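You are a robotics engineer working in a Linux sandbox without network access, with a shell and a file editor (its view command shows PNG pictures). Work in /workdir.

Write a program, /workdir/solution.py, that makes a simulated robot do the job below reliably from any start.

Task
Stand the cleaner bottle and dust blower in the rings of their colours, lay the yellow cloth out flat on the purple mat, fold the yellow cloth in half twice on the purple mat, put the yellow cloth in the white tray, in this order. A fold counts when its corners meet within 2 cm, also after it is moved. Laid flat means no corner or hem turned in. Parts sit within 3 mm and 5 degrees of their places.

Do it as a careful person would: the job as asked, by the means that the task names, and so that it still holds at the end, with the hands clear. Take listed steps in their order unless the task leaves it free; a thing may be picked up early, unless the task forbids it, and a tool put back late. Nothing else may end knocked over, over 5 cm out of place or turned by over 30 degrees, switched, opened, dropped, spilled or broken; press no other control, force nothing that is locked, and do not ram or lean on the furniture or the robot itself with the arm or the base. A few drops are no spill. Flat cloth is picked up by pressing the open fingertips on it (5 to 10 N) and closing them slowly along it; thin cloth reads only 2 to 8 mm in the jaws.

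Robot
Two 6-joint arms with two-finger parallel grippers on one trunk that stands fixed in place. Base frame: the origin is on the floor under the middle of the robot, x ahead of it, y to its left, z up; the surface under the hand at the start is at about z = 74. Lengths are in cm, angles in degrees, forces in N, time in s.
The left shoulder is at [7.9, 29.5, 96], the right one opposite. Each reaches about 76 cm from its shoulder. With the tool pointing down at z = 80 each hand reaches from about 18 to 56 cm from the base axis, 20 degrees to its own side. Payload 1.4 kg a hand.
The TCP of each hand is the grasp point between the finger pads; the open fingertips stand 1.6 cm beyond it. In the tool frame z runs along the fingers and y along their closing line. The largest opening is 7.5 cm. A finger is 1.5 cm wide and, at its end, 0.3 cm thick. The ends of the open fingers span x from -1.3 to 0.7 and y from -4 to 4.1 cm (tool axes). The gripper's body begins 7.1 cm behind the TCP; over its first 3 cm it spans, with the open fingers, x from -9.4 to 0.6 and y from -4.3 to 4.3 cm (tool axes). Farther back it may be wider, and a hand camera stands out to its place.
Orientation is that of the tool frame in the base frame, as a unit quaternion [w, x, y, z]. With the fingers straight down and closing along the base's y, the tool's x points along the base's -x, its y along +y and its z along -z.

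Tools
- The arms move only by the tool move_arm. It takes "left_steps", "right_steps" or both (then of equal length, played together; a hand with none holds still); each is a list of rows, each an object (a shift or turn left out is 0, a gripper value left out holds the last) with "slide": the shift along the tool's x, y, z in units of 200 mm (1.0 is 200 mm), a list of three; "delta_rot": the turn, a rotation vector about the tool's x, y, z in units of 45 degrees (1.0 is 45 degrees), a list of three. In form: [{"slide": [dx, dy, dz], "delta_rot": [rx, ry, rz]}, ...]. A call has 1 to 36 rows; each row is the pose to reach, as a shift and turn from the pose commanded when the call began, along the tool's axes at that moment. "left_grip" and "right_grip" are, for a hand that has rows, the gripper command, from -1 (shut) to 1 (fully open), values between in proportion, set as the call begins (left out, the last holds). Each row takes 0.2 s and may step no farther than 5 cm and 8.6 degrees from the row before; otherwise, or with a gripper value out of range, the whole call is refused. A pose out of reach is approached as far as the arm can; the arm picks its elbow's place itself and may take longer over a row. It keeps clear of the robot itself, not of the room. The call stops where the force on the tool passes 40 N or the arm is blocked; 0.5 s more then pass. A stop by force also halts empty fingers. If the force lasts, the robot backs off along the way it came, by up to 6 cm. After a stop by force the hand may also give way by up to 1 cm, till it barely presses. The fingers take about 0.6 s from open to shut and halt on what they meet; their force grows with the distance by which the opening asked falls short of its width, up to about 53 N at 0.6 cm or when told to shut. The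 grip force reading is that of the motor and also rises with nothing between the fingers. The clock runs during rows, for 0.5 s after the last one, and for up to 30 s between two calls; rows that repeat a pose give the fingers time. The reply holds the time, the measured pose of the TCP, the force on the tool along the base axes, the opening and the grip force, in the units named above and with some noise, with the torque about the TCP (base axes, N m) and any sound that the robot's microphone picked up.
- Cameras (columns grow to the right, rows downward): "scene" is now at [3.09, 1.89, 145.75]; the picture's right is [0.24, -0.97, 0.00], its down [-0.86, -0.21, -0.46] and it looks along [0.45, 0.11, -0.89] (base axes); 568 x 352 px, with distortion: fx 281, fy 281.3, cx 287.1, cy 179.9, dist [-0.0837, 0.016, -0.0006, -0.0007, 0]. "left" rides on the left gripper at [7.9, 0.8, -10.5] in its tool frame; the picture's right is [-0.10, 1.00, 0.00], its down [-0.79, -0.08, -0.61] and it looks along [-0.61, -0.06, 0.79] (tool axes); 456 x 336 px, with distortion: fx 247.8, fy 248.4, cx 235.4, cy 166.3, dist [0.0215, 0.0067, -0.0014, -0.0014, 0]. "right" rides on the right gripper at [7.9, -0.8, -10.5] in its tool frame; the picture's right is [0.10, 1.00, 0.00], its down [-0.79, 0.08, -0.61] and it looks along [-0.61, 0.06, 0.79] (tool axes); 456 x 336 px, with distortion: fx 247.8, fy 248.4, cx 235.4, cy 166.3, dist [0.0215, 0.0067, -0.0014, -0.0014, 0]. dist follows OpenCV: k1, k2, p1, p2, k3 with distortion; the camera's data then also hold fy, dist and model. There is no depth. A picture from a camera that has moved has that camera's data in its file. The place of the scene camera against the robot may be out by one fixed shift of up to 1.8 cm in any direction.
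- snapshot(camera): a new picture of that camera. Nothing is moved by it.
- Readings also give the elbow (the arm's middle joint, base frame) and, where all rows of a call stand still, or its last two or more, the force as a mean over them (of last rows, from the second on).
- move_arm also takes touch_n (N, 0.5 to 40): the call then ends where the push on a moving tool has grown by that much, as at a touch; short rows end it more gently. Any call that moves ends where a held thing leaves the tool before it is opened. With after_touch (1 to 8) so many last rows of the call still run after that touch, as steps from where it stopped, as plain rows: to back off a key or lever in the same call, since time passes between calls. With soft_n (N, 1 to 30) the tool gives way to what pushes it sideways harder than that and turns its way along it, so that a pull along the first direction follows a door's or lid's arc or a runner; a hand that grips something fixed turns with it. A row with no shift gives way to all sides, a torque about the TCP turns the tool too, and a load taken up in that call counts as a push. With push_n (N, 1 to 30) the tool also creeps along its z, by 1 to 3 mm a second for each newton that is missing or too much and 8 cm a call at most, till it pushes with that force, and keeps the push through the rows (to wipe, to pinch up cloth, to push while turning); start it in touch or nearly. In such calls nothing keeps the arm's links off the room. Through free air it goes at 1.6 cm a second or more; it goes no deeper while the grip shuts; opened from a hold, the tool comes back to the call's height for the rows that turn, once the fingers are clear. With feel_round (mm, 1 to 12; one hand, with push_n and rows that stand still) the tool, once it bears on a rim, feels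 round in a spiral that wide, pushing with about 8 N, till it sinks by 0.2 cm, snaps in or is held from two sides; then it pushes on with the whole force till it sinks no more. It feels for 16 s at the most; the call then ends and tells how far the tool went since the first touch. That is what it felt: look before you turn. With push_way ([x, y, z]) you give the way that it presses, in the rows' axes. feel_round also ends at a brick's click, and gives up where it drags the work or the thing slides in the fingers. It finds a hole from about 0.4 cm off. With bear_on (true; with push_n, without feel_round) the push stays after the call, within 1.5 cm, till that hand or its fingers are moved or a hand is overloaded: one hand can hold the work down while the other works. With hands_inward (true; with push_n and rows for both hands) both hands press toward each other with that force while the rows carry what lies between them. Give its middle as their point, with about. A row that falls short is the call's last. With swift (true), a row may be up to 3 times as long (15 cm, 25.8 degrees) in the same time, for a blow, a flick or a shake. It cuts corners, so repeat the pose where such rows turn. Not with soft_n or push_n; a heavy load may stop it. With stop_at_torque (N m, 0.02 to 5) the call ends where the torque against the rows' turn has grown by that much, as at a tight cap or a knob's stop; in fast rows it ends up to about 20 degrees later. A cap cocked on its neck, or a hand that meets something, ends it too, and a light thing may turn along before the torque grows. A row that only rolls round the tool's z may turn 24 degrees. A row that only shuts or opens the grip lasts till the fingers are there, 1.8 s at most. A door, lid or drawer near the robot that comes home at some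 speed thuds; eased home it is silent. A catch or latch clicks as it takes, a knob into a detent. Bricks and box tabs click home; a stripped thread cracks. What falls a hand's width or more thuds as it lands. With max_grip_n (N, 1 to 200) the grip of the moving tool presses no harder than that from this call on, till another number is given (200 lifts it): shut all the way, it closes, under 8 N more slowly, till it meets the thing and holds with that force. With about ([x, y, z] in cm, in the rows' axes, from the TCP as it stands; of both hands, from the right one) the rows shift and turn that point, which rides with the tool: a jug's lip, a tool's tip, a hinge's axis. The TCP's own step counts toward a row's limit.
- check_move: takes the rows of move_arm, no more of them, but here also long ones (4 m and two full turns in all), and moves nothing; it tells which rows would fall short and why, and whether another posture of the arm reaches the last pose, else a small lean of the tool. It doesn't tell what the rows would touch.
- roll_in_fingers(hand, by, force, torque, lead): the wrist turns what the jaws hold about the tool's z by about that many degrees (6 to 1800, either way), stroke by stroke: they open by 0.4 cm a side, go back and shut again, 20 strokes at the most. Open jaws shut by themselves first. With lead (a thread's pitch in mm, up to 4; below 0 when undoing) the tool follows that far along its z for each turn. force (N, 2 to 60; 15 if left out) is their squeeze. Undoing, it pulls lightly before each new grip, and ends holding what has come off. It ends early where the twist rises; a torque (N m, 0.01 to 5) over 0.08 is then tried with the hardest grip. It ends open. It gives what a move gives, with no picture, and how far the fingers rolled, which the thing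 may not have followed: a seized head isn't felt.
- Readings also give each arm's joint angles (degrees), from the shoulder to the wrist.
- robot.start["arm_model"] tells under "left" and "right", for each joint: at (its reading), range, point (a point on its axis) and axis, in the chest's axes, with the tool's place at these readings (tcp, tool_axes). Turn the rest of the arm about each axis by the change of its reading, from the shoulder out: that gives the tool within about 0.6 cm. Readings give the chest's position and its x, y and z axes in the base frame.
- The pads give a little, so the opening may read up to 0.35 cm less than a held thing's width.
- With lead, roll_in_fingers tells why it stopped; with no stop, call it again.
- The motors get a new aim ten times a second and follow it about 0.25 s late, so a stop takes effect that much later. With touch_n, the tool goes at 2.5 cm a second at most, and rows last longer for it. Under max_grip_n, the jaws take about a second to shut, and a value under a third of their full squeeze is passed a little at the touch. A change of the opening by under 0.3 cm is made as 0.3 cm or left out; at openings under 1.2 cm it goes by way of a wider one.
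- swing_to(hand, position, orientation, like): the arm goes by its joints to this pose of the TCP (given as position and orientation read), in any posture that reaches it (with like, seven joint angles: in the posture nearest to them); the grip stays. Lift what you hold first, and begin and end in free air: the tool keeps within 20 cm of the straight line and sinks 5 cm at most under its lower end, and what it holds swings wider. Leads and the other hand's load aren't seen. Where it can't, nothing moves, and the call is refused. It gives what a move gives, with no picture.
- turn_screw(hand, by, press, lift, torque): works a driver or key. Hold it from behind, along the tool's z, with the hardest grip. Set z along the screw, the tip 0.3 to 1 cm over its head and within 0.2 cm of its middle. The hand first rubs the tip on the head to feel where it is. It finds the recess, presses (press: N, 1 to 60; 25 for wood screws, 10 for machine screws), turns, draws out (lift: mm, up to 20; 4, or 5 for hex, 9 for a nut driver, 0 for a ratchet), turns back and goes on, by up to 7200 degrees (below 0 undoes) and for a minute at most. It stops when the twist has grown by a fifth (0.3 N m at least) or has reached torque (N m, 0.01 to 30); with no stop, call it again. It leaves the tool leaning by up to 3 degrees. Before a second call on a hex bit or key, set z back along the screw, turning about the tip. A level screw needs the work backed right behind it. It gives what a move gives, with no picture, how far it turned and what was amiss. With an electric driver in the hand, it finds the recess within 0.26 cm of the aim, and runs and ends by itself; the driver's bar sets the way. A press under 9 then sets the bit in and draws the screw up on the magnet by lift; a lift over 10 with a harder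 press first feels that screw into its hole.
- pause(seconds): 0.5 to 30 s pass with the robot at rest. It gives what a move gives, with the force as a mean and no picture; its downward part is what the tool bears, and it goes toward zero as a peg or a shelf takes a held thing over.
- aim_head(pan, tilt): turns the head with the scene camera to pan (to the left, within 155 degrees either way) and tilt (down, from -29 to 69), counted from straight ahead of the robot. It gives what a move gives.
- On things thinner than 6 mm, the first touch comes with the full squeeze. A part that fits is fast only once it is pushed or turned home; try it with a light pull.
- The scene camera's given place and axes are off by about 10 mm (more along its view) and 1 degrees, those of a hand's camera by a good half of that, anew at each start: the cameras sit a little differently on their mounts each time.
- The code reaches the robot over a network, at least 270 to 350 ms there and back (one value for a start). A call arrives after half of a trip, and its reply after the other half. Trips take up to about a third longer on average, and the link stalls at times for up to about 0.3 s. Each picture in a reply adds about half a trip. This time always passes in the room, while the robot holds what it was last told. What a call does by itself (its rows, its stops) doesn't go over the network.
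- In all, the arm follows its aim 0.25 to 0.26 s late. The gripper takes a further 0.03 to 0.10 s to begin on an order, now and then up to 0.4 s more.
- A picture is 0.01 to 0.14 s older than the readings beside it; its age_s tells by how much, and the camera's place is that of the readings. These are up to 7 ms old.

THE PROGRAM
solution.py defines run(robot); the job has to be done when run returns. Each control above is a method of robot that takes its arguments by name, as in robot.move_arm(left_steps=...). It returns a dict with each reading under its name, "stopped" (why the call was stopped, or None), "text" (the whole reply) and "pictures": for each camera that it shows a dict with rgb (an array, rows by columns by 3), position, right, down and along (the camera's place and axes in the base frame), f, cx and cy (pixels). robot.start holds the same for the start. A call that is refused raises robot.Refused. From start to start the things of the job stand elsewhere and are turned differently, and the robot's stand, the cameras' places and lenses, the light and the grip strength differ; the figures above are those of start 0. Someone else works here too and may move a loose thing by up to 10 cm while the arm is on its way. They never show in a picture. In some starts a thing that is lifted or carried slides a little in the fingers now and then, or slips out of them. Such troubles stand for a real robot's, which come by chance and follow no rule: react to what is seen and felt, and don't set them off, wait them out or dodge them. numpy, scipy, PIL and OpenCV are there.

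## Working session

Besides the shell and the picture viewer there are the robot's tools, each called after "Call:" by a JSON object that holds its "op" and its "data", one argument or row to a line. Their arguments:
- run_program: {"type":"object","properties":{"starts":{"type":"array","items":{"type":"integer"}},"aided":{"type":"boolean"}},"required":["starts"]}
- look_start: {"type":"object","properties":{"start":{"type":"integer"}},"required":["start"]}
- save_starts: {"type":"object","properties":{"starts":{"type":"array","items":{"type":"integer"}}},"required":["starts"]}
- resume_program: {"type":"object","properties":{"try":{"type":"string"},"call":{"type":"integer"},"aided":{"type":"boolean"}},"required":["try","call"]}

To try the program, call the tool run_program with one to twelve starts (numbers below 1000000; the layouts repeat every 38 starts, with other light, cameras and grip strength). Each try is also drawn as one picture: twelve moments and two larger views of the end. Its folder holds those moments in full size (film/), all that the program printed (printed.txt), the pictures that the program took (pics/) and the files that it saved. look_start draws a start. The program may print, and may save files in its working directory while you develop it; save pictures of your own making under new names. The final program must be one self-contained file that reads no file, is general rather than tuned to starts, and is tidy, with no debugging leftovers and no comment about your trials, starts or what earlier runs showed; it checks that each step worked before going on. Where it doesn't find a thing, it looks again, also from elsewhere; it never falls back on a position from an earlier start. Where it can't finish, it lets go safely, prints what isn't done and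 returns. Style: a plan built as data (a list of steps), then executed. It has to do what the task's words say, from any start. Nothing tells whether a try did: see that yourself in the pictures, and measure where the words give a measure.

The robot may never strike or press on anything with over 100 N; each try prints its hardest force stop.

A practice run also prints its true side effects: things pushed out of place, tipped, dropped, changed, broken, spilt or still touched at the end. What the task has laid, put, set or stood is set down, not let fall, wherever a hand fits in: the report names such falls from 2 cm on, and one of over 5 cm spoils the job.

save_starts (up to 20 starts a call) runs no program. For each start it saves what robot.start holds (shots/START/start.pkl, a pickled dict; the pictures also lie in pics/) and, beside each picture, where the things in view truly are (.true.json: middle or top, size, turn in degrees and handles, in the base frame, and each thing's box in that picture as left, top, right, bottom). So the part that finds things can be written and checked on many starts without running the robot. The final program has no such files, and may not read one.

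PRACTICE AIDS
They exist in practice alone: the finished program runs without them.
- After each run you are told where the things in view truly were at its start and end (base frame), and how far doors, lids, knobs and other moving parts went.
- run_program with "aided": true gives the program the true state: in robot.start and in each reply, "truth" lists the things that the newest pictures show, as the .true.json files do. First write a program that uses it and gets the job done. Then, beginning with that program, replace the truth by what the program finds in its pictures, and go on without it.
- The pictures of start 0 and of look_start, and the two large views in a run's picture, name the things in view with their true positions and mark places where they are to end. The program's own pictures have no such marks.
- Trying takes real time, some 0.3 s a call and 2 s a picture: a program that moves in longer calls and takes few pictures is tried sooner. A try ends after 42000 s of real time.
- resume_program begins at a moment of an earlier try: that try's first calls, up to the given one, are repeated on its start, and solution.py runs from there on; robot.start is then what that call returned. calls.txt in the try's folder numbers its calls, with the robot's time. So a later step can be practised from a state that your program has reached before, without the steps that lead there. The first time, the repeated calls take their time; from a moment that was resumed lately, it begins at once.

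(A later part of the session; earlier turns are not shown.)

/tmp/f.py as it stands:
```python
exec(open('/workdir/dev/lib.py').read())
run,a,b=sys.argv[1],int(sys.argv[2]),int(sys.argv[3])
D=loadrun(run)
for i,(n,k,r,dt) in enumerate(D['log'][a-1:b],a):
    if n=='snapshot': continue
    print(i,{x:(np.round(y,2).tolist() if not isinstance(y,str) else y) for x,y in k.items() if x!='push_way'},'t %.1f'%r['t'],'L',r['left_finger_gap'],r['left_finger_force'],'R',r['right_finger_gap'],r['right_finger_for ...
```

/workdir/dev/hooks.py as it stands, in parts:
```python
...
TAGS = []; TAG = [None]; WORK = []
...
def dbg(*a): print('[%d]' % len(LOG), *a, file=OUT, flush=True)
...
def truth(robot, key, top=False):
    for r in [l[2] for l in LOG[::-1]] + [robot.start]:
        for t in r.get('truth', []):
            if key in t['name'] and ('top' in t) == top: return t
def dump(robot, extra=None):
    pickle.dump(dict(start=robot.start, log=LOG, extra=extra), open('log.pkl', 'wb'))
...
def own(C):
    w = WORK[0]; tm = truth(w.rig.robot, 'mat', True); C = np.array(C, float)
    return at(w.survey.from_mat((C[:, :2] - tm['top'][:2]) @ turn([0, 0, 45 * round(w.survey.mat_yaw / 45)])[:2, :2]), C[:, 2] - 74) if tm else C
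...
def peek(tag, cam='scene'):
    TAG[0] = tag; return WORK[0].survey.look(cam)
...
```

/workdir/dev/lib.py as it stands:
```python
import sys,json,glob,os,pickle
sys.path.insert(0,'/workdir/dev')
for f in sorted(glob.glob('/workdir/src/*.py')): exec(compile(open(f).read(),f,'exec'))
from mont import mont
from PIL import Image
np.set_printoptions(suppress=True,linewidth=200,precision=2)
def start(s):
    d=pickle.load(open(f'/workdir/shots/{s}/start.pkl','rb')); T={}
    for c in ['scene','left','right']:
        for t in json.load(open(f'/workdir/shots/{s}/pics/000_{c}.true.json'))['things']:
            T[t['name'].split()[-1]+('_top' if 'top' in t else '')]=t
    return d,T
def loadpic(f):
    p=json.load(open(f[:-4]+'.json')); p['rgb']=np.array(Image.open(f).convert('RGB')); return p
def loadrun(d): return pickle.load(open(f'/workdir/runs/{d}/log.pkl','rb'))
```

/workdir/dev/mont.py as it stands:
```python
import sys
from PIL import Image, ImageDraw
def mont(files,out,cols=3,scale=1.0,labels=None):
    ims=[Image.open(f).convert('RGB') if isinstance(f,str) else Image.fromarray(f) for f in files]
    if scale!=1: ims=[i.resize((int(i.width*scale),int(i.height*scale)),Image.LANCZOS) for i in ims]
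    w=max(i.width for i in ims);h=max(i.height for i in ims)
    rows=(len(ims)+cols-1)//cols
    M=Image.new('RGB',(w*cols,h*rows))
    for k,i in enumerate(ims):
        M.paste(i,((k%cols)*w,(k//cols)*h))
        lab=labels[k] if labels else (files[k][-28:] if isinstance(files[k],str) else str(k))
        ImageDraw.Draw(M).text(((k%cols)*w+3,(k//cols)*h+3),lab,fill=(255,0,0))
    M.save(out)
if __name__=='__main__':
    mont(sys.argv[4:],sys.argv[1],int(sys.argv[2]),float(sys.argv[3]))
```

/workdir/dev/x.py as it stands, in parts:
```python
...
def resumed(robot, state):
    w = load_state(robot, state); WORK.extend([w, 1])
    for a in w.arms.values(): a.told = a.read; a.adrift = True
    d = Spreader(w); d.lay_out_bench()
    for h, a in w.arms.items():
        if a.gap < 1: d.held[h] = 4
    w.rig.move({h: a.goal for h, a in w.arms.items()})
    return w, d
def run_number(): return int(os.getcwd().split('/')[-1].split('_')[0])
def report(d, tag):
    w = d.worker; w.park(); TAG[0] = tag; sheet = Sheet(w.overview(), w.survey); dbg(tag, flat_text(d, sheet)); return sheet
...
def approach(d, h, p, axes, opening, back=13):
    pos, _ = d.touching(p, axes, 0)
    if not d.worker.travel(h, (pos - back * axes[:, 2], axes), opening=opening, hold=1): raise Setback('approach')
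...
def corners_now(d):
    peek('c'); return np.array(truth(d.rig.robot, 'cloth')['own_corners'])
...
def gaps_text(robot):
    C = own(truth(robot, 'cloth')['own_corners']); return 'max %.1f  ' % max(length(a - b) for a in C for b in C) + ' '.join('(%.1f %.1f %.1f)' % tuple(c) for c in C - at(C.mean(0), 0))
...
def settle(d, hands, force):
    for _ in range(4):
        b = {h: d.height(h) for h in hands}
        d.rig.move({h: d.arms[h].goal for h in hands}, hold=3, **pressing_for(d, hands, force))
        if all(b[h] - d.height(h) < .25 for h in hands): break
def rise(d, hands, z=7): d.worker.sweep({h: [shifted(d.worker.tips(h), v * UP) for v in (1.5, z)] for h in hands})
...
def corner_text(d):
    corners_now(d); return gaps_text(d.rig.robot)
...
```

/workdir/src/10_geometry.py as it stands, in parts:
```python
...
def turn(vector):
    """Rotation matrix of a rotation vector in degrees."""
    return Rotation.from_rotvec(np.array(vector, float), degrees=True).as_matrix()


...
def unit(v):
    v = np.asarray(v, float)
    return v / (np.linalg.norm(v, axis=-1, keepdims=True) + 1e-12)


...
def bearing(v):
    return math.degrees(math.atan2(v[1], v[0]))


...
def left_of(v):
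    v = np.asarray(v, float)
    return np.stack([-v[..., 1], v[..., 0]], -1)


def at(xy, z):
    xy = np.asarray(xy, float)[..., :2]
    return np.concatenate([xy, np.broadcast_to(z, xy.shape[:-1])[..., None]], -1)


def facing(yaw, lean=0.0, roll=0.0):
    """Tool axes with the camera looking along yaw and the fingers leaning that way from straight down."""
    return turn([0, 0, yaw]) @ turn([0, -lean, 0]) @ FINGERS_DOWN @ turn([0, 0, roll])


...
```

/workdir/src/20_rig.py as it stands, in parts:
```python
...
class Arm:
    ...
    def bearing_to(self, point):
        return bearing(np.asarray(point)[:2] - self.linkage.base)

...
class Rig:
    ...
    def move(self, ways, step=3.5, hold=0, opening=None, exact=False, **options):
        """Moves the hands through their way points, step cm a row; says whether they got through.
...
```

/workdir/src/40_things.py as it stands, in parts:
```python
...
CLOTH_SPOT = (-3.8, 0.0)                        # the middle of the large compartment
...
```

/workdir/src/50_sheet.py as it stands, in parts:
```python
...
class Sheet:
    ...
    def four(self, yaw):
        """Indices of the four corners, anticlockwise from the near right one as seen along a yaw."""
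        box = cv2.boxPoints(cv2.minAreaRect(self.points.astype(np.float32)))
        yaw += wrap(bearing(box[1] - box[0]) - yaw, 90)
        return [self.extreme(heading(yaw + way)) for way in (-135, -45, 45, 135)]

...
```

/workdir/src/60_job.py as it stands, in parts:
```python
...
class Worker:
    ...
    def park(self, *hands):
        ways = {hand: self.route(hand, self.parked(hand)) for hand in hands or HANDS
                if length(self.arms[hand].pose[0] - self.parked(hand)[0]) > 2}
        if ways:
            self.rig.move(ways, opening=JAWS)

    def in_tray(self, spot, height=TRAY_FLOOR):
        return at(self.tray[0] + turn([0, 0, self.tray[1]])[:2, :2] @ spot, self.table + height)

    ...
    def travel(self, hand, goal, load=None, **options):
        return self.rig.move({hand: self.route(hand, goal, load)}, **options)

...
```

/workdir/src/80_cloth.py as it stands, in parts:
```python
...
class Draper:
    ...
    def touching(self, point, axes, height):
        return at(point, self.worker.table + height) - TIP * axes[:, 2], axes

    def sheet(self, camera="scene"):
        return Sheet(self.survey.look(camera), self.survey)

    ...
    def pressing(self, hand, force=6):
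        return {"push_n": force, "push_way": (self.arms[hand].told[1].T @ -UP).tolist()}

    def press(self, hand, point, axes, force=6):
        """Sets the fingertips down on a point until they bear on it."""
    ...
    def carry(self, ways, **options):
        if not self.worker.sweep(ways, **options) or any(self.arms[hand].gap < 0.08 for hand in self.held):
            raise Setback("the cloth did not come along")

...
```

```bash
cd /workdir && sed -n 186,258p dev/x.py; for f in e12 e13 e20 e21 e22 g z off; do echo "## $f"; cat dev/$f.py; done; cat dev/b.sh
```

```text
    dbg('heights', [round(d.height(h), 2) for h in HANDS]); peek('down')
    w.rig.move({h: shifted(d.arms[h].goal, at(shifts[h], 0)) for h in HANDS}, step=.8, hold=2, opening=opening, **opts); d.held.clear()
    peek('open', 'left'); peek('open', 'right'); peek('open')
    w.sweep({h: [shifted(w.tips(h), z * UP) for z in (1.5, 7)] for h in HANDS}); peek('freed', 'left'); peek('freed', 'right'); peek('freed')
def drape1(d, opening=4, out=.5, inset=1.5, reach=3.2):
    w = d.worker; sheet = report(d, 'before'); P = sheet.points[sheet.four(w.survey.mat_yaw)]; u = unit(P[3] - P[0]); n = -left_of(u)
    axes = {h: facing(bearing(-SIGN[h] * u), 8) for h in HANDS}
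    for h, c in (('left', P[3]), ('right', P[0])): grab(d, h, c, n, -SIGN[h] * u, opening, out, inset, axes[h])
    axes = {h: facing(w.survey.mat_yaw - 90 * SIGN[h], 8) for h in HANDS}
    fwd, line = drape(d, axes, d.spot(31, 0), heading(w.survey.mat_yaw), heading(w.survey.mat_yaw + 90), SIDE - 2 * inset, SIDE - opening + out, reach)
    return fwd, line
def drape2(d, opening=4, out=.6, inset=1.5, lean=33):
    w = d.worker; sheet = report(d, 'before'); P = sheet.points[sheet.four(w.survey.mat_yaw)]; u = unit(P[2] + P[3] - P[0] - P[1]); n = -left_of(u)
    axes = {h: facing(bearing(-SIGN[h] * u), lean) for h in HANDS}
    grab(d, 'right', P[3], n, -u, opening, out, inset, axes['right'])
    w.sweep({'right': [(w.tips('right')[0] + at(1.5 * n, 0), turn(at(-u * 8, 0)) @ axes['right'])]})
    grab(d, 'left', P[2], -n, -u, opening, out, inset, axes['left'])
    span = SIDE / 2 - 2 * (opening - out) + 1; dbg('apart', d.apart(), span)
    return drape(d, axes, d.spot(40, 6), -u, n, span, SIDE - inset, inset, 12)
def flip(d, axes, span, reach, roll=0, tilt=0, opening=3, z=1.1, apex=.42, sweep=6):
    w = d.worker; peek('pre'); C = own(truth(w.rig.robot, 'cloth')['own_corners'])[:, :2]
    mid = (w.tips('left')[0] + w.tips('right')[0])[:2] / 2; line = unit((w.tips('left')[0] - w.tips('right')[0])[:2])
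    far = C[length(C - mid) > 24]
    if span > 20:
        T = {h: far[(far - far.mean(0)) @ line * SIGN[h] > 0].mean(0) for h in HANDS}; m = (T['left'] + T['right']) / 2; line2 = unit(T['left'] - T['right'])
    else:
        line2 = unit(d.P[1] - d.P[0]); m = far.mean(0) - line2 * (SIDE / 4 - .2); dbg('target', m, line2)
    way = left_of(line2) * np.sign(left_of(line2) @ (m - mid)); end = m - reach * way; L = length(end - mid)
    def go(st, **k): d.carry({h: [(at(mid + s * (end - mid) + SIGN[h] * unit(line + s * (line2 - line)) * span / 2, w.table + zz), turn(at(left_of(way) * roll * r, 0)) @ turn(at(left_of(line) * SIGN[h] * tilt, 0)) @ axes[h]) for s, zz, r in st] for h in HANDS}, **k)
    go([(.06, 3, 0), (.5, apex * L, .6)], step=2); peek('apex'); peek('apex', 'left')
    go([(.93, 3.2, 1), (1, z, 1)], step=1.6, hold=1); peek('laid', 'left'); peek('laid', 'right'); dbg('heights', [round(d.height(h), 2) for h in HANDS]); peek('laid')
    w.rig.grip(HANDS, opening); d.held.clear(); peek('open', 'left'); peek('open', 'right'); peek('open')
    w.sweep({h: [shifted(w.tips(h), v) for v in (at(sweep * way, 0), at((sweep + 1) * way, 7))] for h in HANDS}, step=1.2); peek('freed', 'left'); peek('freed', 'right')
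def flip1(d, opening=4, out=.5, inset=1.6, reach=3.0, roll=30):
    w = d.worker; sheet = report(d, 'before'); P = sheet.points[sheet.four(w.survey.mat_yaw)]; u = unit(P[3] - P[0]); n = -left_of(u)
    axes = {h: facing(bearing(-SIGN[h] * u), 8) for h in HANDS}; C = own(corners_now(d))[:, :2]
    pts = {h: C[length(C - c).argmin()] + (opening / 2 - out) * n - SIGN[h] * inset * u for h, c in (('left', P[3]), ('right', P[0]))}
    for h in HANDS: w.travel(h, d.touching(pts[h], axes[h], 4), opening=opening)
    pinch_both(d, pts, axes, 6); peek('held', 'left'); peek('held', 'right')
    axes = {h: facing(bearing(-SIGN[h] * u), 20) for h in HANDS}
    dbg('apart', d.apart()); flip(d, axes, d.apart() + .2, reach, roll)
def flip2(d, opening=4, out=.6, inset=1.2, lean=33):
    w = d.worker; sheet = report(d, 'before'); d.P = P = sheet.points[sheet.four(w.survey.mat_yaw)]; u = unit(P[2] + P[3] - P[0] - P[1]); n = -left_of(u)
    axes = {h: facing(bearing(-SIGN[h] * u), lean) for h in HANDS}
    w.travel('right', d.touching(P[3] + (opening / 2 - out) * n - inset * u, axes['right'], 4), opening=opening)
    d.pinch('right', P[3] + (opening / 2 - out) * n - inset * u, axes['right']); peek('held', 'right')
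    w.sweep({'right': [(w.tips('right')[0], turn(at(-u * 12, 0)) @ axes['right'])]})
    C = own(corners_now(d))[:2, :2]; c = (C @ n).max() * n + (C @ u).min() * u
    grab(d, 'left', c, -n, -u, opening, out, inset, axes['left'])
    dbg('apart', d.apart()); flip(d, axes, d.apart(), 1.2, 0, 10, z=1.4, sweep=4)
def postures(d, points, yaws, height, leans, rolls=(0,), line=(1, 0)):
    options = {h: [] for h in HANDS}
    for h in HANDS:
        for lean in (-20, -10, 0, 10, 20, 30, 36, 42):
            for roll in rolls:
                axes = turn(at(line, 0) * roll) @ facing(yaws[h], lean); pose = d.touching(points[h], axes, height)
                options[h].append((min(d.worker.margin(h, [pose]), 1.5) - .005 * abs(lean - leans[h]) - .015 * abs(roll), axes, d.arms[h].balls(pose), (lean, roll)))
        options[h] = sorted(options[h], key=lambda o: -o[0])[:16]
    m, a, b = max(((a[0] + b[0] + .4 * min(room_between(a[2], b[2]), 6.5), a, b) for a in options['left'] for b in options['right']), key=lambda o: o[0])
    dbg('postures', a[3], b[3], '%.1f %.1f room %.1f' % (a[0], b[0], room_between(a[2], b[2])))
    return {'left': a[1], 'right': b[1]}
def both_pressing(d, force=6):
    return {'push_n': force, 'push_way': unit(np.mean([a.told[1].T @ -UP for a in d.arms.values()], 0)).tolist()}
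def pinch_two(d, pts, axes, force=6, give=0):
    w = d.worker
    for h in pts: d.held[h] = d.arms[h].gap
    for z, st in ((2.4, 2), (.8, .8)): w.rig.move({h: d.touching(pts[h], axes[h], z) for h in pts}, step=st, exact=True)
    for _ in range(4):
        b = {h: d.height(h) for h in pts}
        w.rig.move({h: d.arms[h].goal for h in pts}, hold=3, **both_pressing(d, force))
        if all(b[h] - d.height(h) < .3 for h in pts): break
    dbg('pressed both', [(round(d.height(h), 2), w.tips(h)[0][:2] - pts[h], d.arms[h].force) for h in pts]); C0 = corners_now(d); peek('pressed', 'left'); peek('pressed', 'right')
    line = at(unit(pts['left'] - pts['right']), 0)
## e12
trace(Stander, 'pick', 'insert', 'stands', 'set_down', 'lay_anew')
after(Draper, 'pinch', lambda s, r, hand, p, axes: dbg('pinched', hand, p, 'yaw %.0f lean %.0f' % (bearing(axes[:2, 1]) - 90, math.degrees(math.acos(-axes[2, 2]))), 'gap', s.arms[hand].gap, LOG[-1][2][hand + '_finger_force']))
after(Spreader, 'is_flat', lambda s, r, sheet: dbg('flat?', r, flat_text(s, sheet)))
before(Spreader, 'setback', lambda s, e: (dbg('SETBACK', e, [a.gap for a in s.arms.values()]), peek('setback')))
for n in ('open_out', 'lay_again', 'trail'): before(Spreader, n, lambda s, *a, n=n: dbg('--', n, short(a[1:])))
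def fold_test(d, w):
    sheet = Sheet(w.overview(), w.survey); P = sheet.points[sheet.four(w.survey.mat_yaw)]
    for h, (a, b) in zip(HANDS, ((P[2], P[3]), (P[0], P[1]))):
        n = left_of(unit(b - a)); p = (a + b) / 2 + 1.5 * n
        axes = d.hover(h, p, n, 3.5, 15); s = d.sheet(h); u = unit(b - a)
        try:
            a2, b2 = s.points[s.extreme(unit(-u - n), a)], s.points[s.extreme(unit(u - n), b)]; dbg('hem', h, a, b, 'close', a2 - a, b2 - b)
            m = (a2 + b2) / 2; near = s.sure & (np.abs((s.points - m) @ u) < 2) & (np.abs((s.points - m) @ n) < 4)
            p = m + n * (np.median((s.points[near] - m) @ n) + 1.5)
        except Setback as e: dbg('no close look', e)
        d.pinch(h, p, axes)
    D = d.apart() + .5
    def pair(st, **k): d.carry({h: [d.tips(h, x, s * sp / 2, z, -s * 88, 10, s * t) for x, z, sp, t in st] for h, s in SIGN.items()}, **k)
    x0 = d.on_bench(p)[0]
    pair([(x0, 10, D, 0), (x0 + 4, 21, D, 10), (57, 20, D, 20)], hold=4); peek('hang1')
    pair([(55, 16, D, 30), (42, 4, D, 35), (34, 1.5, D, 40), (33, .8, D - .5, 40)], step=2)
    w.rig.grip(HANDS, 2.5); d.held.clear()
    w.sweep({h: [shifted(w.tips(h), v) for v in ([-2, 0, .5], [-4, 0, 9])] for h in HANDS}); peek('f1', 'left'); peek('f1', 'right')
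    TAG[0] = 'fold1'; sheet = Sheet(w.overview(), w.survey); dbg('fold1', flat_text(d, sheet)); save_state(w, 'fold1')
    P = sheet.points[sheet.four(w.survey.mat_yaw)]; c = P.mean(0); n = unit(P[1] + P[2] - P[0] - P[3])
    v = start_number() % 3; opening, shift = [(7, 0), (5, 0), (7, 3)][v]; dbg('variant', opening, shift)
    d.pinch('left', c + shift * n, d.hover('left', c + shift * n, n, opening)); peek('two', 'left')
    x, y = d.on_bench(c + shift * n)
    d.carry({'left': [d.tips('left', x, y, 10, 0), d.tips('left', x, y - 3, 22, 0), d.tips('left', x, y - 13, 21, 0)]}, hold=3); peek('hang2')
    d.carry({'left': [d.tips('left', x, y - 12, 17, 0), d.tips('left', x, y + 2, 4, 0, 10, -30), d.tips('left', x, y + 9, 1, 0, 10, -40)]}, step=2)
    w.rig.grip(['left'], 3); d.held.clear()
    w.sweep({'left': [shifted(w.tips('left'), v) for v in ([0, 2, .5], [0, 4, 9])]}); peek('f2', 'left')
    TAG[0] = 'fold2'; sheet = Sheet(w.overview(), w.survey); dbg('fold2', flat_text(d, sheet)); save_state(w, 'fold2')
def run(robot):
    w = Worker(robot); st = Stander(w); WORK.append(w)
    try:
        w.calibrate()
        dbg('mat', w.survey.state[33:37])
        for thing in (BOTTLE, BLOWER):
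            st.stand(thing); dbg('DONE', thing.name, now())
        w.park(); save_state(w, 'stood'); WORK.append(1)
        d = Spreader(w); d.spread(); save_state(w, 'flat')
        fold_test(d, w)
    except (Trouble, Setback) as e:
        print('Trouble', e); dbg('TROUBLE', e); peek('trouble')
    finally:
        dump(robot, TAGS)
## e13
def exp_lay(robot, depth, inset, opening):
    w, d = resumed(robot, '018_start0/stood')
    d.release('right'); sheet = report(d, 'before')
    P = sheet.points[sheet.four(w.survey.mat_yaw)]; u = unit(P[3] - P[0]); n = -left_of(u)
    D = SIDE - sum(corner_c(d, h, c, n, s * u, depth, inset, opening) for h, c, s in (('left', P[3], -1), ('right', P[0], 1)))
    dbg('apart', d.apart(), D)
    def pair(st, **k): d.carry({h: [d.tips(h, x, s * sp / 2, z, -s * 90, 8) for x, z, sp in st] for h, s in SIGN.items()}, **k)
    pair([(45, 20, D - .5), (60, 39, D), (68, 39, D)], hold=4); peek('hang'); peek('hang', 'left'); peek('hang', 'right'); dbg('forces', [a.force for a in d.arms.values()])
    pair([(67, 34, D), (40, 6, D), (32, 2.5, D), (31, 2, D - .4)]); peek('laid', 'left'); peek('laid', 'right')
    d.release(*HANDS); peek('freed', 'left'); peek('freed', 'right')
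    sheet = report(d, 'lay2'); save_state(w, 'lay2')
    P = sheet.points[sheet.four(w.survey.mat_yaw)]; u = unit(P[2] - P[1]); n = -left_of(u)
    slide(d, {'left': P[2] - 3 * u - 4 * n, 'right': P[1] + 3 * u - 4 * n}, 7 * n, lean=25); peek('slid', 'left'); peek('slid', 'right')
    sheet = report(d, 'slid'); save_state(w, 'slid')
def fold_test(robot, opening, shift):
    w, d = resumed(robot, '015_start0/flat')
    sheet = report(d, 'before'); P = sheet.points[sheet.four(w.survey.mat_yaw)]
    for h, (a, b) in zip(HANDS, ((P[2], P[3]), (P[0], P[1]))):
        n = left_of(unit(b - a)); p = (a + b) / 2 + 1.3 * n
        axes = d.hover(h, p, n, 3.5, 15); peek('hem', h)
        d.pinch(h, p, axes)
    D = d.apart() + .5
    def pair(st, **k): d.carry({h: [d.tips(h, x, s * sp / 2, z, -s * 88, 10, s * t) for x, z, sp, t in st] for h, s in SIGN.items()}, **k)
    x0 = d.on_bench(p)[0]
    pair([(x0, 10, D, 0), (x0 + 4, 21, D, 10), (57, 20, D, 20)], hold=4); peek('hang1'); peek('hang1', 'left')
    pair([(55, 16, D, 30), (42, 4, D, 35), (34, 1.5, D, 40), (33, .8, D - .5, 40)], step=2)
    w.rig.grip(HANDS, 2.5); d.held.clear()
    w.sweep({h: [shifted(w.tips(h), v) for v in ([-2, 0, .5], [-4, 0, 9])] for h in HANDS}); peek('f1', 'left'); peek('f1', 'right')
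    sheet = report(d, 'fold1'); save_state(w, 'fold1')
    P = sheet.points[sheet.four(w.survey.mat_yaw)]; c = P.mean(0); n = unit(P[1] + P[2] - P[0] - P[3])
    d.pinch('left', c + shift * n, d.hover('left', c + shift * n, n, opening)); peek('two', 'left')
    x, y = d.on_bench(c + shift * n)
    d.carry({'left': [d.tips('left', x, y, 10, 0), d.tips('left', x, y - 3, 22, 0), d.tips('left', x, y - 13, 21, 0)]}, hold=3); peek('hang2')
    d.carry({'left': [d.tips('left', x, y - 12, 17, 0), d.tips('left', x, y + 2, 4, 0, 10, -30), d.tips('left', x, y + 9, 1, 0, 10, -40)]}, step=2)
    w.rig.grip(['left'], 3); d.held.clear()
    w.sweep({'left': [shifted(w.tips('left'), v) for v in ([0, 2, .5], [0, 4, 9])]}); peek('f2', 'left')
    report(d, 'fold2'); save_state(w, 'fold2')
def run(robot):
    dbg('t', robot.start['t'], os.getcwd(), time.time())
    try:
        if robot.start['right_finger_gap'] < 1: exp_lay(robot, 1.9, 1.2, 3.2)
        else: fold_test(robot, 7, 0)
    except (Trouble, Setback) as e:
        dbg('TROUBLE', e); peek('trouble')
    finally:
        dump(robot, TAGS); dbg('end', time.time())
## e20
def run(robot):
    try:
        w, d = resumed(robot, '018_start0/stood')
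        if robot.start['t'] < 380:
            fold_a(d); report(d, 'fold1'); dbg('GAPS', corner_gaps(robot), 'CALL', len(LOG))
        fold_b(d); report(d, 'fold2'); dbg('GAPS', gaps_text(robot))
        closeup(d, 'packet')
    except (Trouble, Setback) as e:
        dbg('TROUBLE', e); peek('trouble')
    finally:
        dump(robot, TAGS)
## e21
def run(robot):
    try:
        w, d = resumed(robot, '018_start0/stood'); v = run_number() % 2
        C = own(corners_now(d))[:, :2]; mid, line, span = pair_now(d); way = -left_of(line)
        far = C[np.argsort(C @ way)[2:]]; far = far[np.argsort(-far @ line)]
        if v == 0: pat_sweep(d, {h: c - .7 * way - SIGN[h] * .8 * line for h, c in zip(HANDS, far)}, way)
        else:
            w.rig.grip(HANDS, 3); d.held.clear(); rise(d, HANDS, 3.6)
            anchored_spread(d, {h: c - SIGN[h] * 1.0 * line for h, c in zip(HANDS, far)}, way, axes={h: facing(bearing(-SIGN[h] * line), 8) for h in HANDS})
        report(d, 'fold1'); dbg('GAPS', corner_gaps(robot), 'CALL', len(LOG))
        fold_mu(d, from_open=(.5, .33)[v]); report(d, 'fold2'); dbg('GAPS', gaps_text(robot))
        closeup(d, 'packet')
    except (Trouble, Setback) as e:
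        dbg('TROUBLE', e); peek('trouble')
    finally:
        dump(robot, TAGS)
## e22
def run(robot):
    try:
        w, d = resumed(robot, '018_start0/stood'); v = run_number() % 2
        to_tray(d, anchored=v == 1)
    except (Trouble, Setback) as e:
        dbg('TROUBLE', e); peek('trouble')
    finally:
        dump(robot, TAGS)
## g
# usage: g.py run [xscale] [ccols] [substring filters]: montage of tagged pictures
import sys,pickle,numpy as np
sys.path.insert(0,'/workdir/dev')
from mont import mont
scale=.75; cols=4; runs=[]; filt=[]
for a in sys.argv[1:]:
    if a[0]=='x' and a[1] in '.0123': scale=float(a[1:])
    elif a[0]=='c' and a[1:].isdigit(): cols=int(a[1:])
    elif '_start' in a: runs.append(a)
    else: filt.append(a)
ims=[];labs=[]
for run in runs:
    D=pickle.load(open(f'/workdir/runs/{run}/log.pkl','rb')); L=D['log']
    for tag,n in D['extra']:
        c=L[n-1][1]['camera']
        if filt and not any((f==tag+':'+c or f==tag or (f.endswith('*') and tag.startswith(f[:-1])) or f==':'+c) for f in filt): continue
        im=L[n-1][2]['pictures'][c]['rgb']
        ims.append(np.ascontiguousarray(np.array(__import__('cv2').resize(im[40:280,122:448],(456,336))) if c=='scene' else im[::-1,::-1])); labs.append(f'{run[9:]} {n} {tag}')
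mont(ims,'/workdir/view/a.png',cols,scale,labs)
## z
# usage: z.py run [ccols] [kzoom] n n ...: zoom on the fingertips in hand pictures
import sys,pickle,numpy as np,cv2
sys.path.insert(0,'/workdir/dev')
from mont import mont
ims=[];labs=[];cols=4;k=2.4
for a in sys.argv[1:]:
    if '_start' in a: run=a; D=pickle.load(open(f'/workdir/runs/{a}/log.pkl','rb')); L=D['log']; T={n:t for t,n in D['extra']}; continue
    if a[0]=='c': cols=int(a[1:]); continue
    if a[0]=='k': k=float(a[1:]); continue
    for n in ([int(a)] if a.isdigit() else [n for n,t in T.items() if a in (t, t+':'+L[n-1][1]['camera']) and L[n-1][1]['camera']!='scene']):
        c=L[n-1][1]['camera']; im=L[n-1][2]['pictures'][c]['rgb'][::-1,::-1]
        w,h=int(420/k),int(320/k); cx,cy=221,205
        ims.append(cv2.resize(np.ascontiguousarray(im[max(0,cy-h//2):cy+h//2,max(0,cx-w//2):cx+w//2]),(420,320),interpolation=cv2.INTER_CUBIC)); labs.append(f'{run[:3]} {n} {T[n]} {c}')
mont(ims,'/workdir/view/a.png',cols,1,labs)
## off
exec(open('/workdir/dev/replay.py').read())
def world(run='018_start0', state='018_start0/stood'):
    w=replay(run,state); S=pickle.load(open(f'/workdir/runs/{state}.pkl','rb'))
    for t in RINGS: w.poses[t]=S['poses'][t.name]
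    return w
def pair_margin(w, tips):
    poses={h:w.reaching(h,t) for h,t in tips.items()}
    pitch={h:round(length(turn_of(poses[h][1].T@tips[h][1]))) for h in tips}
    return [round(w.margin(h,[p]),1) for h,p in poses.items()], round(room_between(*[w.arms[h].balls(p) for h,p in poses.items()]),1), list(pitch.values())
#!/bin/bash
cd /workdir; cat src/*.py dev/hooks.py dev/x.py dev/$1.py > solution.py; python -m py_compile solution.py && echo built
```

```bash
cd /workdir && cat >> dev/x.py <<'EOF'
def to_tray2(d, along=4.5, diagonal=False, opening=4.5, out=.8, hang=None, lean=25, turn_by=0):
    w = d.worker; h = 'left'; sheet = report(d, 'before'); P = sheet.points[sheet.four(w.survey.mat_yaw)]; C = own(corners_now(d))[:, :2]; dbg('packet', P, gaps_text(d.rig.robot))
    ex = unit(P[2] - P[3]); ey = left_of(ex); mid = P.mean(0); tip = (C @ ex).max() * ex + (C @ ey).min() * ey; mid = tip + 8.6 * (ey - ex)
    n = unit(ey - ex) if diagonal else ey; e = tip + .4 * n if diagonal else tip - along * ex
    p = e + (opening / 2 - out) * n; axes = facing(bearing(n) - 90, lean); L = (24.3 if diagonal else 17.2 + .25 * abs(along - 8.6) ** 1.5) - 1.5
    w.travel('right', (at([36, -30], w.table + 9), facing(60, 48)), opening=7.5)
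    w.travel(h, d.touching(p, axes, 5), opening=opening); d.press(h, p, axes); peek('pressed', h)
    w.rig.move({h: d.arms[h].goal}, hold=7, opening=0, **d.pressing(h)); d.held[h] = opening
    dbg('closed', d.arms[h].gap, corner_text(d)); peek('closed', h); peek('closed', 'right')
    d.carry({h: [(at(p, w.table + 2), axes), (at(p + 3 * n, w.table + 12), axes), (at(p + 5 * n, w.table + L + 4.5), axes)]}, step=1.8, hold=2); dbg('hang', d.arms[h].gap, corner_text(d)); peek('hang', h); peek('hang', 'right')
    R = turn([0, 0, w.tray[1] + turn_by - bearing(ex)]); end = w.in_tray(CLOTH_SPOT)[:2] + R[:2, :2] @ (p - mid); n = R[:2, :2] @ n; axes = R @ axes
    T = lambda s, z: (at(end + s * n, w.table + z), axes)
    d.carry({h: [T(L + .5, L + 4.5)]}, step=2.2, hold=3); peek('over', h)
    d.carry({h: [T(L - 1, L - 1), T(5, 6), T(.5, 2.6), T(0, 1.6)]}, step=1.5, hold=1); dbg('laid', corner_text(d)); peek('laid', h)
    settle(d, [h], 3); w.rig.move({h: d.arms[h].goal}, hold=5, opening=opening, **d.pressing(h, 3)); d.held.clear(); peek('open', h); rise(d, [h], 10); peek('freed', h)
    w.park(); dbg('GAPS', corner_text(d), truth(w.rig.robot, 'cloth'))
    c = w.in_tray(CLOTH_SPOT)[:2]; approach(d, h, c, facing(d.arms[h].bearing_to(c), 15), 7.5, 13); peek('packet', h)
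EOF
cat > dev/e23.py <<'EOF'
def run(robot):
    try:
        w, d = resumed(robot, '018_start0/stood'); v = run_number() - 40
        to_tray2(d, **[dict(along=4.5), dict(diagonal=True, lean=35), dict(along=8)][v])
    except (Trouble, Setback) as e:
        dbg('TROUBLE', e); peek('trouble')
    finally:
        dump(robot, TAGS)
EOF
dev/b.sh e23; ls runs | tail -3; grep -n "CLOTH_SPOT\|RING_SPOTS\|^TRAY\|^BOTTLE\|^BLOWER\|^RINGS" src/40_things.py src/30_survey.py
```

```text
built
037_start0
038_start0
039_start0
src/40_things.py:132:BOTTLE = Shape("cleaner bottle", "blue",
src/40_things.py:137:BLOWER = Shape("dust blower", "red",
src/40_things.py:143:RINGS = {BOTTLE: ring_shape("blue", 3.16, 2.2, 2.67), BLOWER: ring_shape("red", 1.44, 1.7, 2.16)}
src/40_things.py:147:TRAY = np.array([33.0, 25.6])                   # outer depth and width
src/40_things.py:148:TRAY_FLOOR, TRAY_RIM = 0.4, 2.8                 # over the table
src/40_things.py:149:RING_SPOTS = {BOTTLE: (12.4, 5.0), BLOWER: (12.4, -5.0)}
src/40_things.py:150:CLOTH_SPOT = (-3.8, 0.0)                        # the middle of the large compartment
src/40_things.py:168:            for thing, spot in RING_SPOTS.items():
```

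Call:
{"op": "resume_program", "data": {
  "try": "035_start0",
  "call": 254,
  "aided": true
}}

```text
start 0: the program ran to its end; ended at 519 s after 31 calls; force stops 0; side effects: none; picture: runs/040_start0/film.png
truly, at the start (base frame, cm): blue screen cleaner bottle middle [42.9, 16.1, 81.2], turned -69.0 degrees; red dust blower middle [60.9, 7.5, 80.4], turned 2.0 degrees; yellow cloth middle [43.9, -23.8, 75.8], its own corners [[37.6, -19.3, 74.1], [36.0, -30.8, 74.1], [51.3, -24.1, 74.1], [43.5, -15.6, 74.5]], 25% lying open; purple mat top [54.6, 8.6, 74.0], turned -90.0 degrees; white tray top [36.8, 46.9, 74.4], turned -90.0 degrees; white tray middle [40.6, 46.9, 75.8], turned -90.0 degrees
truly, at the end (base frame, cm): blue screen cleaner bottle middle [53.0, 51.9, 81.6], turned -22.0 degrees; red dust blower middle [53.1, 42.1, 80.8], turned 39.0 degrees; yellow cloth middle [38.0, 47.7, 75.5], its own corners [[44.3, 37.2, 74.5], [45.5, 37.8, 74.5], [48.7, 43.7, 74.8], [44.4, 40.1, 74.5]], 29% lying open; purple mat top [54.6, 8.6, 74.0], turned -90.0 degrees; white tray top [36.8, 46.9, 74.4], turned -90.0 degrees; white tray middle [40.6, 46.9, 75.8], turned -90.0 degrees; red-taped hard disk middle [37.6, 74.8, 79.6], turned -90.0 degrees; disk holder middle [37.6, 74.8, 75.6], turned -90.0 degrees; hard disk middle [37.6, 88.2, 80.4], turned -90.0 degrees
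```

Call:
{"op": "resume_program", "data": {
  "try": "035_start0",
  "call": 254,
  "aided": true
}}

```text
start 0: the program ran to its end; ended at 497 s after 18 calls; force stops 0; side effects: none; picture: runs/041_start0/film.png
truly, at the start (base frame, cm): blue screen cleaner bottle middle [42.9, 16.1, 81.2], turned -69.0 degrees; red dust blower middle [60.9, 7.5, 80.4], turned 2.0 degrees; yellow cloth middle [43.9, -23.8, 75.8], its own corners [[37.6, -19.3, 74.1], [36.0, -30.8, 74.1], [51.3, -24.1, 74.1], [43.5, -15.6, 74.5]], 25% lying open; purple mat top [54.6, 8.6, 74.0], turned -90.0 degrees; white tray top [36.8, 46.9, 74.4], turned -90.0 degrees; white tray middle [40.6, 46.9, 75.8], turned -90.0 degrees
truly, at the end (base frame, cm): blue screen cleaner bottle middle [53.0, 51.9, 81.6], turned -22.0 degrees; red dust blower middle [53.1, 42.1, 80.8], turned 39.0 degrees; yellow cloth middle [46.9, -3.6, 74.6], its own corners [[57.7, -12.3, 74.3], [58.8, -11.5, 74.2], [53.6, -9.8, 74.1], [53.6, -10.2, 74.2]], 28% lying open; purple mat top [54.6, 8.6, 74.0], turned -90.0 degrees; white tray top [36.8, 46.9, 74.4], turned -90.0 degrees
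```

Call:
{"op": "resume_program", "data": {
  "try": "035_start0",
  "call": 254,
  "aided": true
}}

```text
start 0: the program ran to its end; ended at 522 s after 33 calls; force stops 0; side effects: none; picture: runs/042_start0/film.png
truly, at the start (base frame, cm): blue screen cleaner bottle middle [42.9, 16.1, 81.2], turned -69.0 degrees; red dust blower middle [60.9, 7.5, 80.4], turned 2.0 degrees; yellow cloth middle [43.9, -23.8, 75.8], its own corners [[37.6, -19.3, 74.1], [36.0, -30.8, 74.1], [51.3, -24.1, 74.1], [43.5, -15.6, 74.5]], 25% lying open; purple mat top [54.6, 8.6, 74.0], turned -90.0 degrees; white tray top [36.8, 46.9, 74.4], turned -90.0 degrees; white tray middle [40.6, 46.9, 75.8], turned -90.0 degrees
truly, at the end (base frame, cm): blue screen cleaner bottle middle [53.0, 51.9, 81.6], turned -22.0 degrees; red dust blower middle [53.1, 42.1, 80.8], turned 39.0 degrees; yellow cloth middle [37.3, 44.7, 75.3], its own corners [[45.3, 43.5, 74.8], [43.2, 55.1, 74.5], [44.0, 28.7, 74.2], [45.0, 35.3, 75.8]], 39% lying open; purple mat top [54.6, 8.6, 74.0], turned -90.0 degrees; white tray top [36.8, 46.9, 74.4], turned -90.0 degrees; white tray middle [40.6, 46.9, 75.8], turned -90.0 degrees; red-taped hard disk middle [37.6, 74.8, 79.6], turned -90.0 degrees; disk holder middle [37.6, 74.8, 75.6], turned -90.0 degrees; hard disk middle [37.6, 88.2, 80.4], turned -90.0 degrees
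```

```bash
cd /workdir && for r in 040 041 042; do echo == $r; cut -c1-330 runs/${r}_start0/dbg.txt | grep -v "<c>"; done; python dev/g.py 040_start0 041_start0 042_start0 x.62 c6 :left :right
```

```text
== 040
[2]   <before> t=468 open 0.26 top 3.2 (51.6 -10.9 1.1) (52.4 -9.9 1.1) (52.3 -10.1 0.3) (52.2 -10.4 0.4) sides [1.3 0.8 0.3 1. ]
[2] before share 0.262 sides [17.3 17.7 17.5 17.1] diag [24.7 24.5] ang [99, 102, 99, 101] dev -0.4/0.0 -0.8/0.0 -0.5/0.0 -0.4/0.0
[3] packet [[ 35.19  -9.62]
 [ 52.43 -10.47]
 [ 53.26   7.21]
 [ 35.71   7.49]] max 1.3  (-0.5 -0.6 1.1) (0.3 0.4 1.1) (0.2 0.2 0.3) (0.1 -0.1 0.4)
[8] pressed left h 0.71 off [0.13 0.02] [-0.44 -0.66  7.27]
[11] closed 0.29 max 2.9  (-0.3 -0.4 2.4) (1.1 0.5 2.9) (0.4 -0.0 0.4) (-1.2 -0.1 1.2)
[15] hang 0.26 max 23.3  (-0.8 1.1 23.0) (0.6 1.6 23.1) (1.4 -3.4 0.4) (-1.2 0.8 18.8)
[21] laid max 7.4  (-1.7 -2.1 2.7) (0.1 -1.0 3.2) (3.1 3.3 0.7) (-1.5 -0.2 0.5)
[29] GAPS max 7.9  (-1.5 -2.5 0.5) (-0.2 -1.9 0.5) (3.0 4.0 0.8) (-1.3 0.4 0.5) {'name': 'yellow cloth', 'centre': [38.0, 47.7, 75.5], 'corners': [[45.5, 37.8, 74.5], [46.4, 57.5, 76.1], [28.6, 55.3, 76.1], [28.8, 38.2, 75.6]], 'top_z': 77.7, 'own_corners': [[44.3, 37.2, 74.5], [45.5, 37.8, 74.5], [48.7, 43.7, 74.8], [44.4, 40.1
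== 041
[2]   <before> t=468 open 0.26 top 3.2 (51.6 -10.9 1.1) (52.4 -9.9 1.1) (52.3 -10.1 0.3) (52.2 -10.4 0.4) sides [1.3 0.8 0.3 1. ]
[2] before share 0.262 sides [17.3 17.7 17.5 17.1] diag [24.7 24.5] ang [99, 102, 99, 101] dev -0.4/0.0 -0.8/0.0 -0.5/0.0 -0.4/0.0
[3] packet [[ 35.19  -9.62]
 [ 52.43 -10.47]
 [ 53.26   7.21]
 [ 35.71   7.49]] max 1.3  (-0.5 -0.6 1.1) (0.3 0.4 1.1) (0.2 0.2 0.3) (0.1 -0.1 0.4)
[5]    REACH left hand  row 16 (row 16: joint 4 at its end (1 is at the shoulder); short by 1.0 cm and 1.0 degrees)
[6]    REACH left hand  row 1 (row 1: joint 4 at its end (1 is at the shoulder); short by 1.0 cm and 1.0 degrees)
[7]    REACH left hand  row 2 (row 2: joint 4 at its end (1 is at the shoulder); short by 0.9 cm and 0.0 degrees)
[11] pressed left h 2.95 off [-6.28  7.9 ] [ 0.19 -0.15  0.81]
[14] closed 0.0 max 1.3  (-0.5 -0.6 1.1) (0.3 0.4 1.2) (0.2 0.2 0.3) (0.1 -0.1 0.4)
[17] TROUBLE the cloth did not come along
[18]   <trouble> t=496 open 0.28 top 3.1 (56.4 -12.6 0.3) (57.5 -11.8 0.2) (52.3 -10.1 0.1) (52.3 -10.5 0.2) sides [1.4 5.5 0.4 4.6]
== 042
[2]   <before> t=468 open 0.26 top 3.2 (51.6 -10.9 1.1) (52.4 -9.9 1.1) (52.3 -10.1 0.3) (52.2 -10.4 0.4) sides [1.3 0.8 0.3 1. ]
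[2] before share 0.262 sides [17.3 17.7 17.5 17.1] diag [24.7 24.5] ang [99, 102, 99, 101] dev -0.4/0.0 -0.8/0.0 -0.5/0.0 -0.4/0.0
[3] packet [[ 35.19  -9.62]
 [ 52.43 -10.47]
 [ 53.26   7.21]
 [ 35.71   7.49]] max 1.3  (-0.5 -0.6 1.1) (0.3 0.4 1.1) (0.2 0.2 0.3) (0.1 -0.1 0.4)
[8] pressed left h 0.81 off [0.09 0.04] [-2.6   1.76  7.59]
[11] closed 0.16 max 1.4  (-0.5 -0.6 1.1) (0.3 0.5 1.4) (0.1 0.2 0.3) (0.0 -0.1 0.4)
[15] hang 0.16 max 19.0  (-1.7 5.8 15.5) (-3.1 3.7 1.9) (2.6 -4.6 0.2) (2.3 -4.9 1.4)
[21] laid max 27.3  (1.0 2.7 0.9) (-1.1 14.5 0.5) (-0.5 -12.8 0.1) (0.7 -4.4 4.3)
[31] GAPS max 26.4  (1.0 2.8 0.8) (-1.0 14.5 0.5) (-0.5 -11.9 0.2) (0.6 -5.4 1.8) {'name': 'yellow cloth', 'centre': [37.3, 44.7, 75.3], 'corners': [[48.9, 54.2, 74.8], [28.1, 50.9, 75.7], [28.9, 31.1, 76.3], [44.0, 28.7, 74.2]], 'top_z': 78.0, 'own_corners': [[45.3, 43.5, 74.8], [43.2, 55.1, 74.5], [44.0, 28.7, 74.2], [45.0, 35
```

View /workdir/view/a.png

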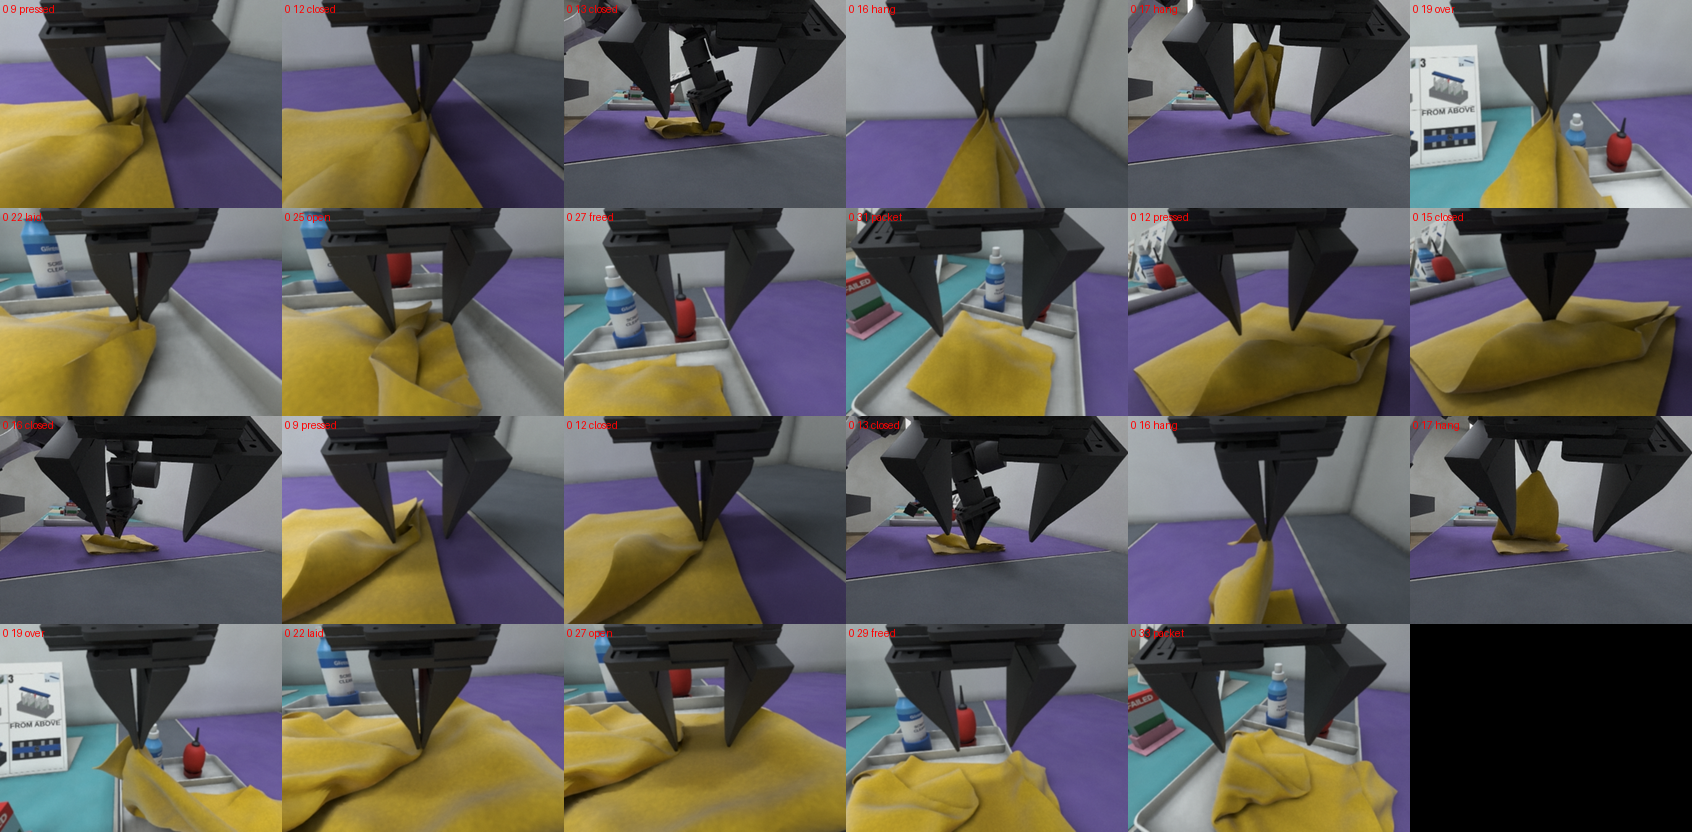

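```bash
cd /workdir && for r in 038 039; do echo == $r; cut -c1-230 runs/${r}_start0/dbg.txt | grep -v "<c>"; done; python dev/g.py 038_start0 039_start0 x.75 c5 :left :right
```

```text
== 038
[2]   <before> t=468 open 0.26 top 3.2 (51.6 -10.9 1.1) (52.4 -9.9 1.1) (52.3 -10.1 0.3) (52.2 -10.4 0.4) sides [1.3 0.8 0.3 1. ]
[2] before share 0.262 sides [17.3 17.7 17.5 17.1] diag [24.7 24.5] ang [99, 102, 99, 101] dev -0.4/0.0 -0.8/0.0 -0.5/0.0 -0.4/0.0
[2] packet [[ 35.19  -9.62]
 [ 52.43 -10.47]
 [ 53.26   7.21]
 [ 35.71   7.49]] max 1.3  (-0.5 -0.6 1.1) (0.3 0.4 1.1) (0.2 0.2 0.3) (0.1 -0.1 0.4)
[7] pressed left h 0.33 off [0.05 0.06] [-1.04  0.71  7.31]
[10] closed 0.82 max 2.0  (-0.5 -0.6 0.9) (0.4 1.2 0.7) (0.2 -0.3 0.3) (-0.0 -0.4 0.5)
[14] hang max 6.0  (0.3 -0.7 5.8) (1.0 -2.0 8.2) (0.5 3.0 5.0) (-1.7 -0.4 4.7)
[20] laid max 5.6  (0.1 -2.2 0.8) (1.4 -0.3 0.9) (0.1 3.4 0.5) (-1.7 -0.8 1.4)
[27] GAPS max 5.8  (0.1 -2.4 0.8) (1.5 -0.4 0.9) (0.1 3.4 0.5) (-1.6 -0.7 1.4)
== 039
[2]   <before> t=468 open 0.26 top 3.2 (51.6 -10.9 1.1) (52.4 -9.9 1.1) (52.3 -10.1 0.3) (52.2 -10.4 0.4) sides [1.3 0.8 0.3 1. ]
[2] before share 0.262 sides [17.3 17.7 17.5 17.1] diag [24.7 24.5] ang [99, 102, 99, 101] dev -0.4/0.0 -0.8/0.0 -0.5/0.0 -0.4/0.0
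[2] packet [[ 35.19  -9.62]
 [ 52.43 -10.47]
 [ 53.26   7.21]
 [ 35.71   7.49]] max 1.3  (-0.5 -0.6 1.1) (0.3 0.4 1.1) (0.2 0.2 0.3) (0.1 -0.1 0.4)
[7] pressed left h 0.33 off [0.03 0.08] [-1.07  0.49  7.13]
[13] closed 0.72 max 1.8  (-0.5 -0.7 0.9) (0.3 0.9 0.9) (0.2 0.0 0.3) (0.1 -0.3 0.4)
[17] hang max 6.6  (0.9 -1.8 5.4) (1.7 -1.7 7.1) (-2.2 2.5 3.8) (-0.4 1.1 4.9)
[23] laid max 3.6  (-0.7 -1.5 0.7) (0.1 -0.1 1.0) (0.7 1.8 0.5) (-0.1 -0.1 0.5)
[30] GAPS max 3.6  (-0.7 -1.5 0.7) (0.1 -0.2 0.9) (0.6 1.8 0.5) (-0.1 -0.1 0.5)
```

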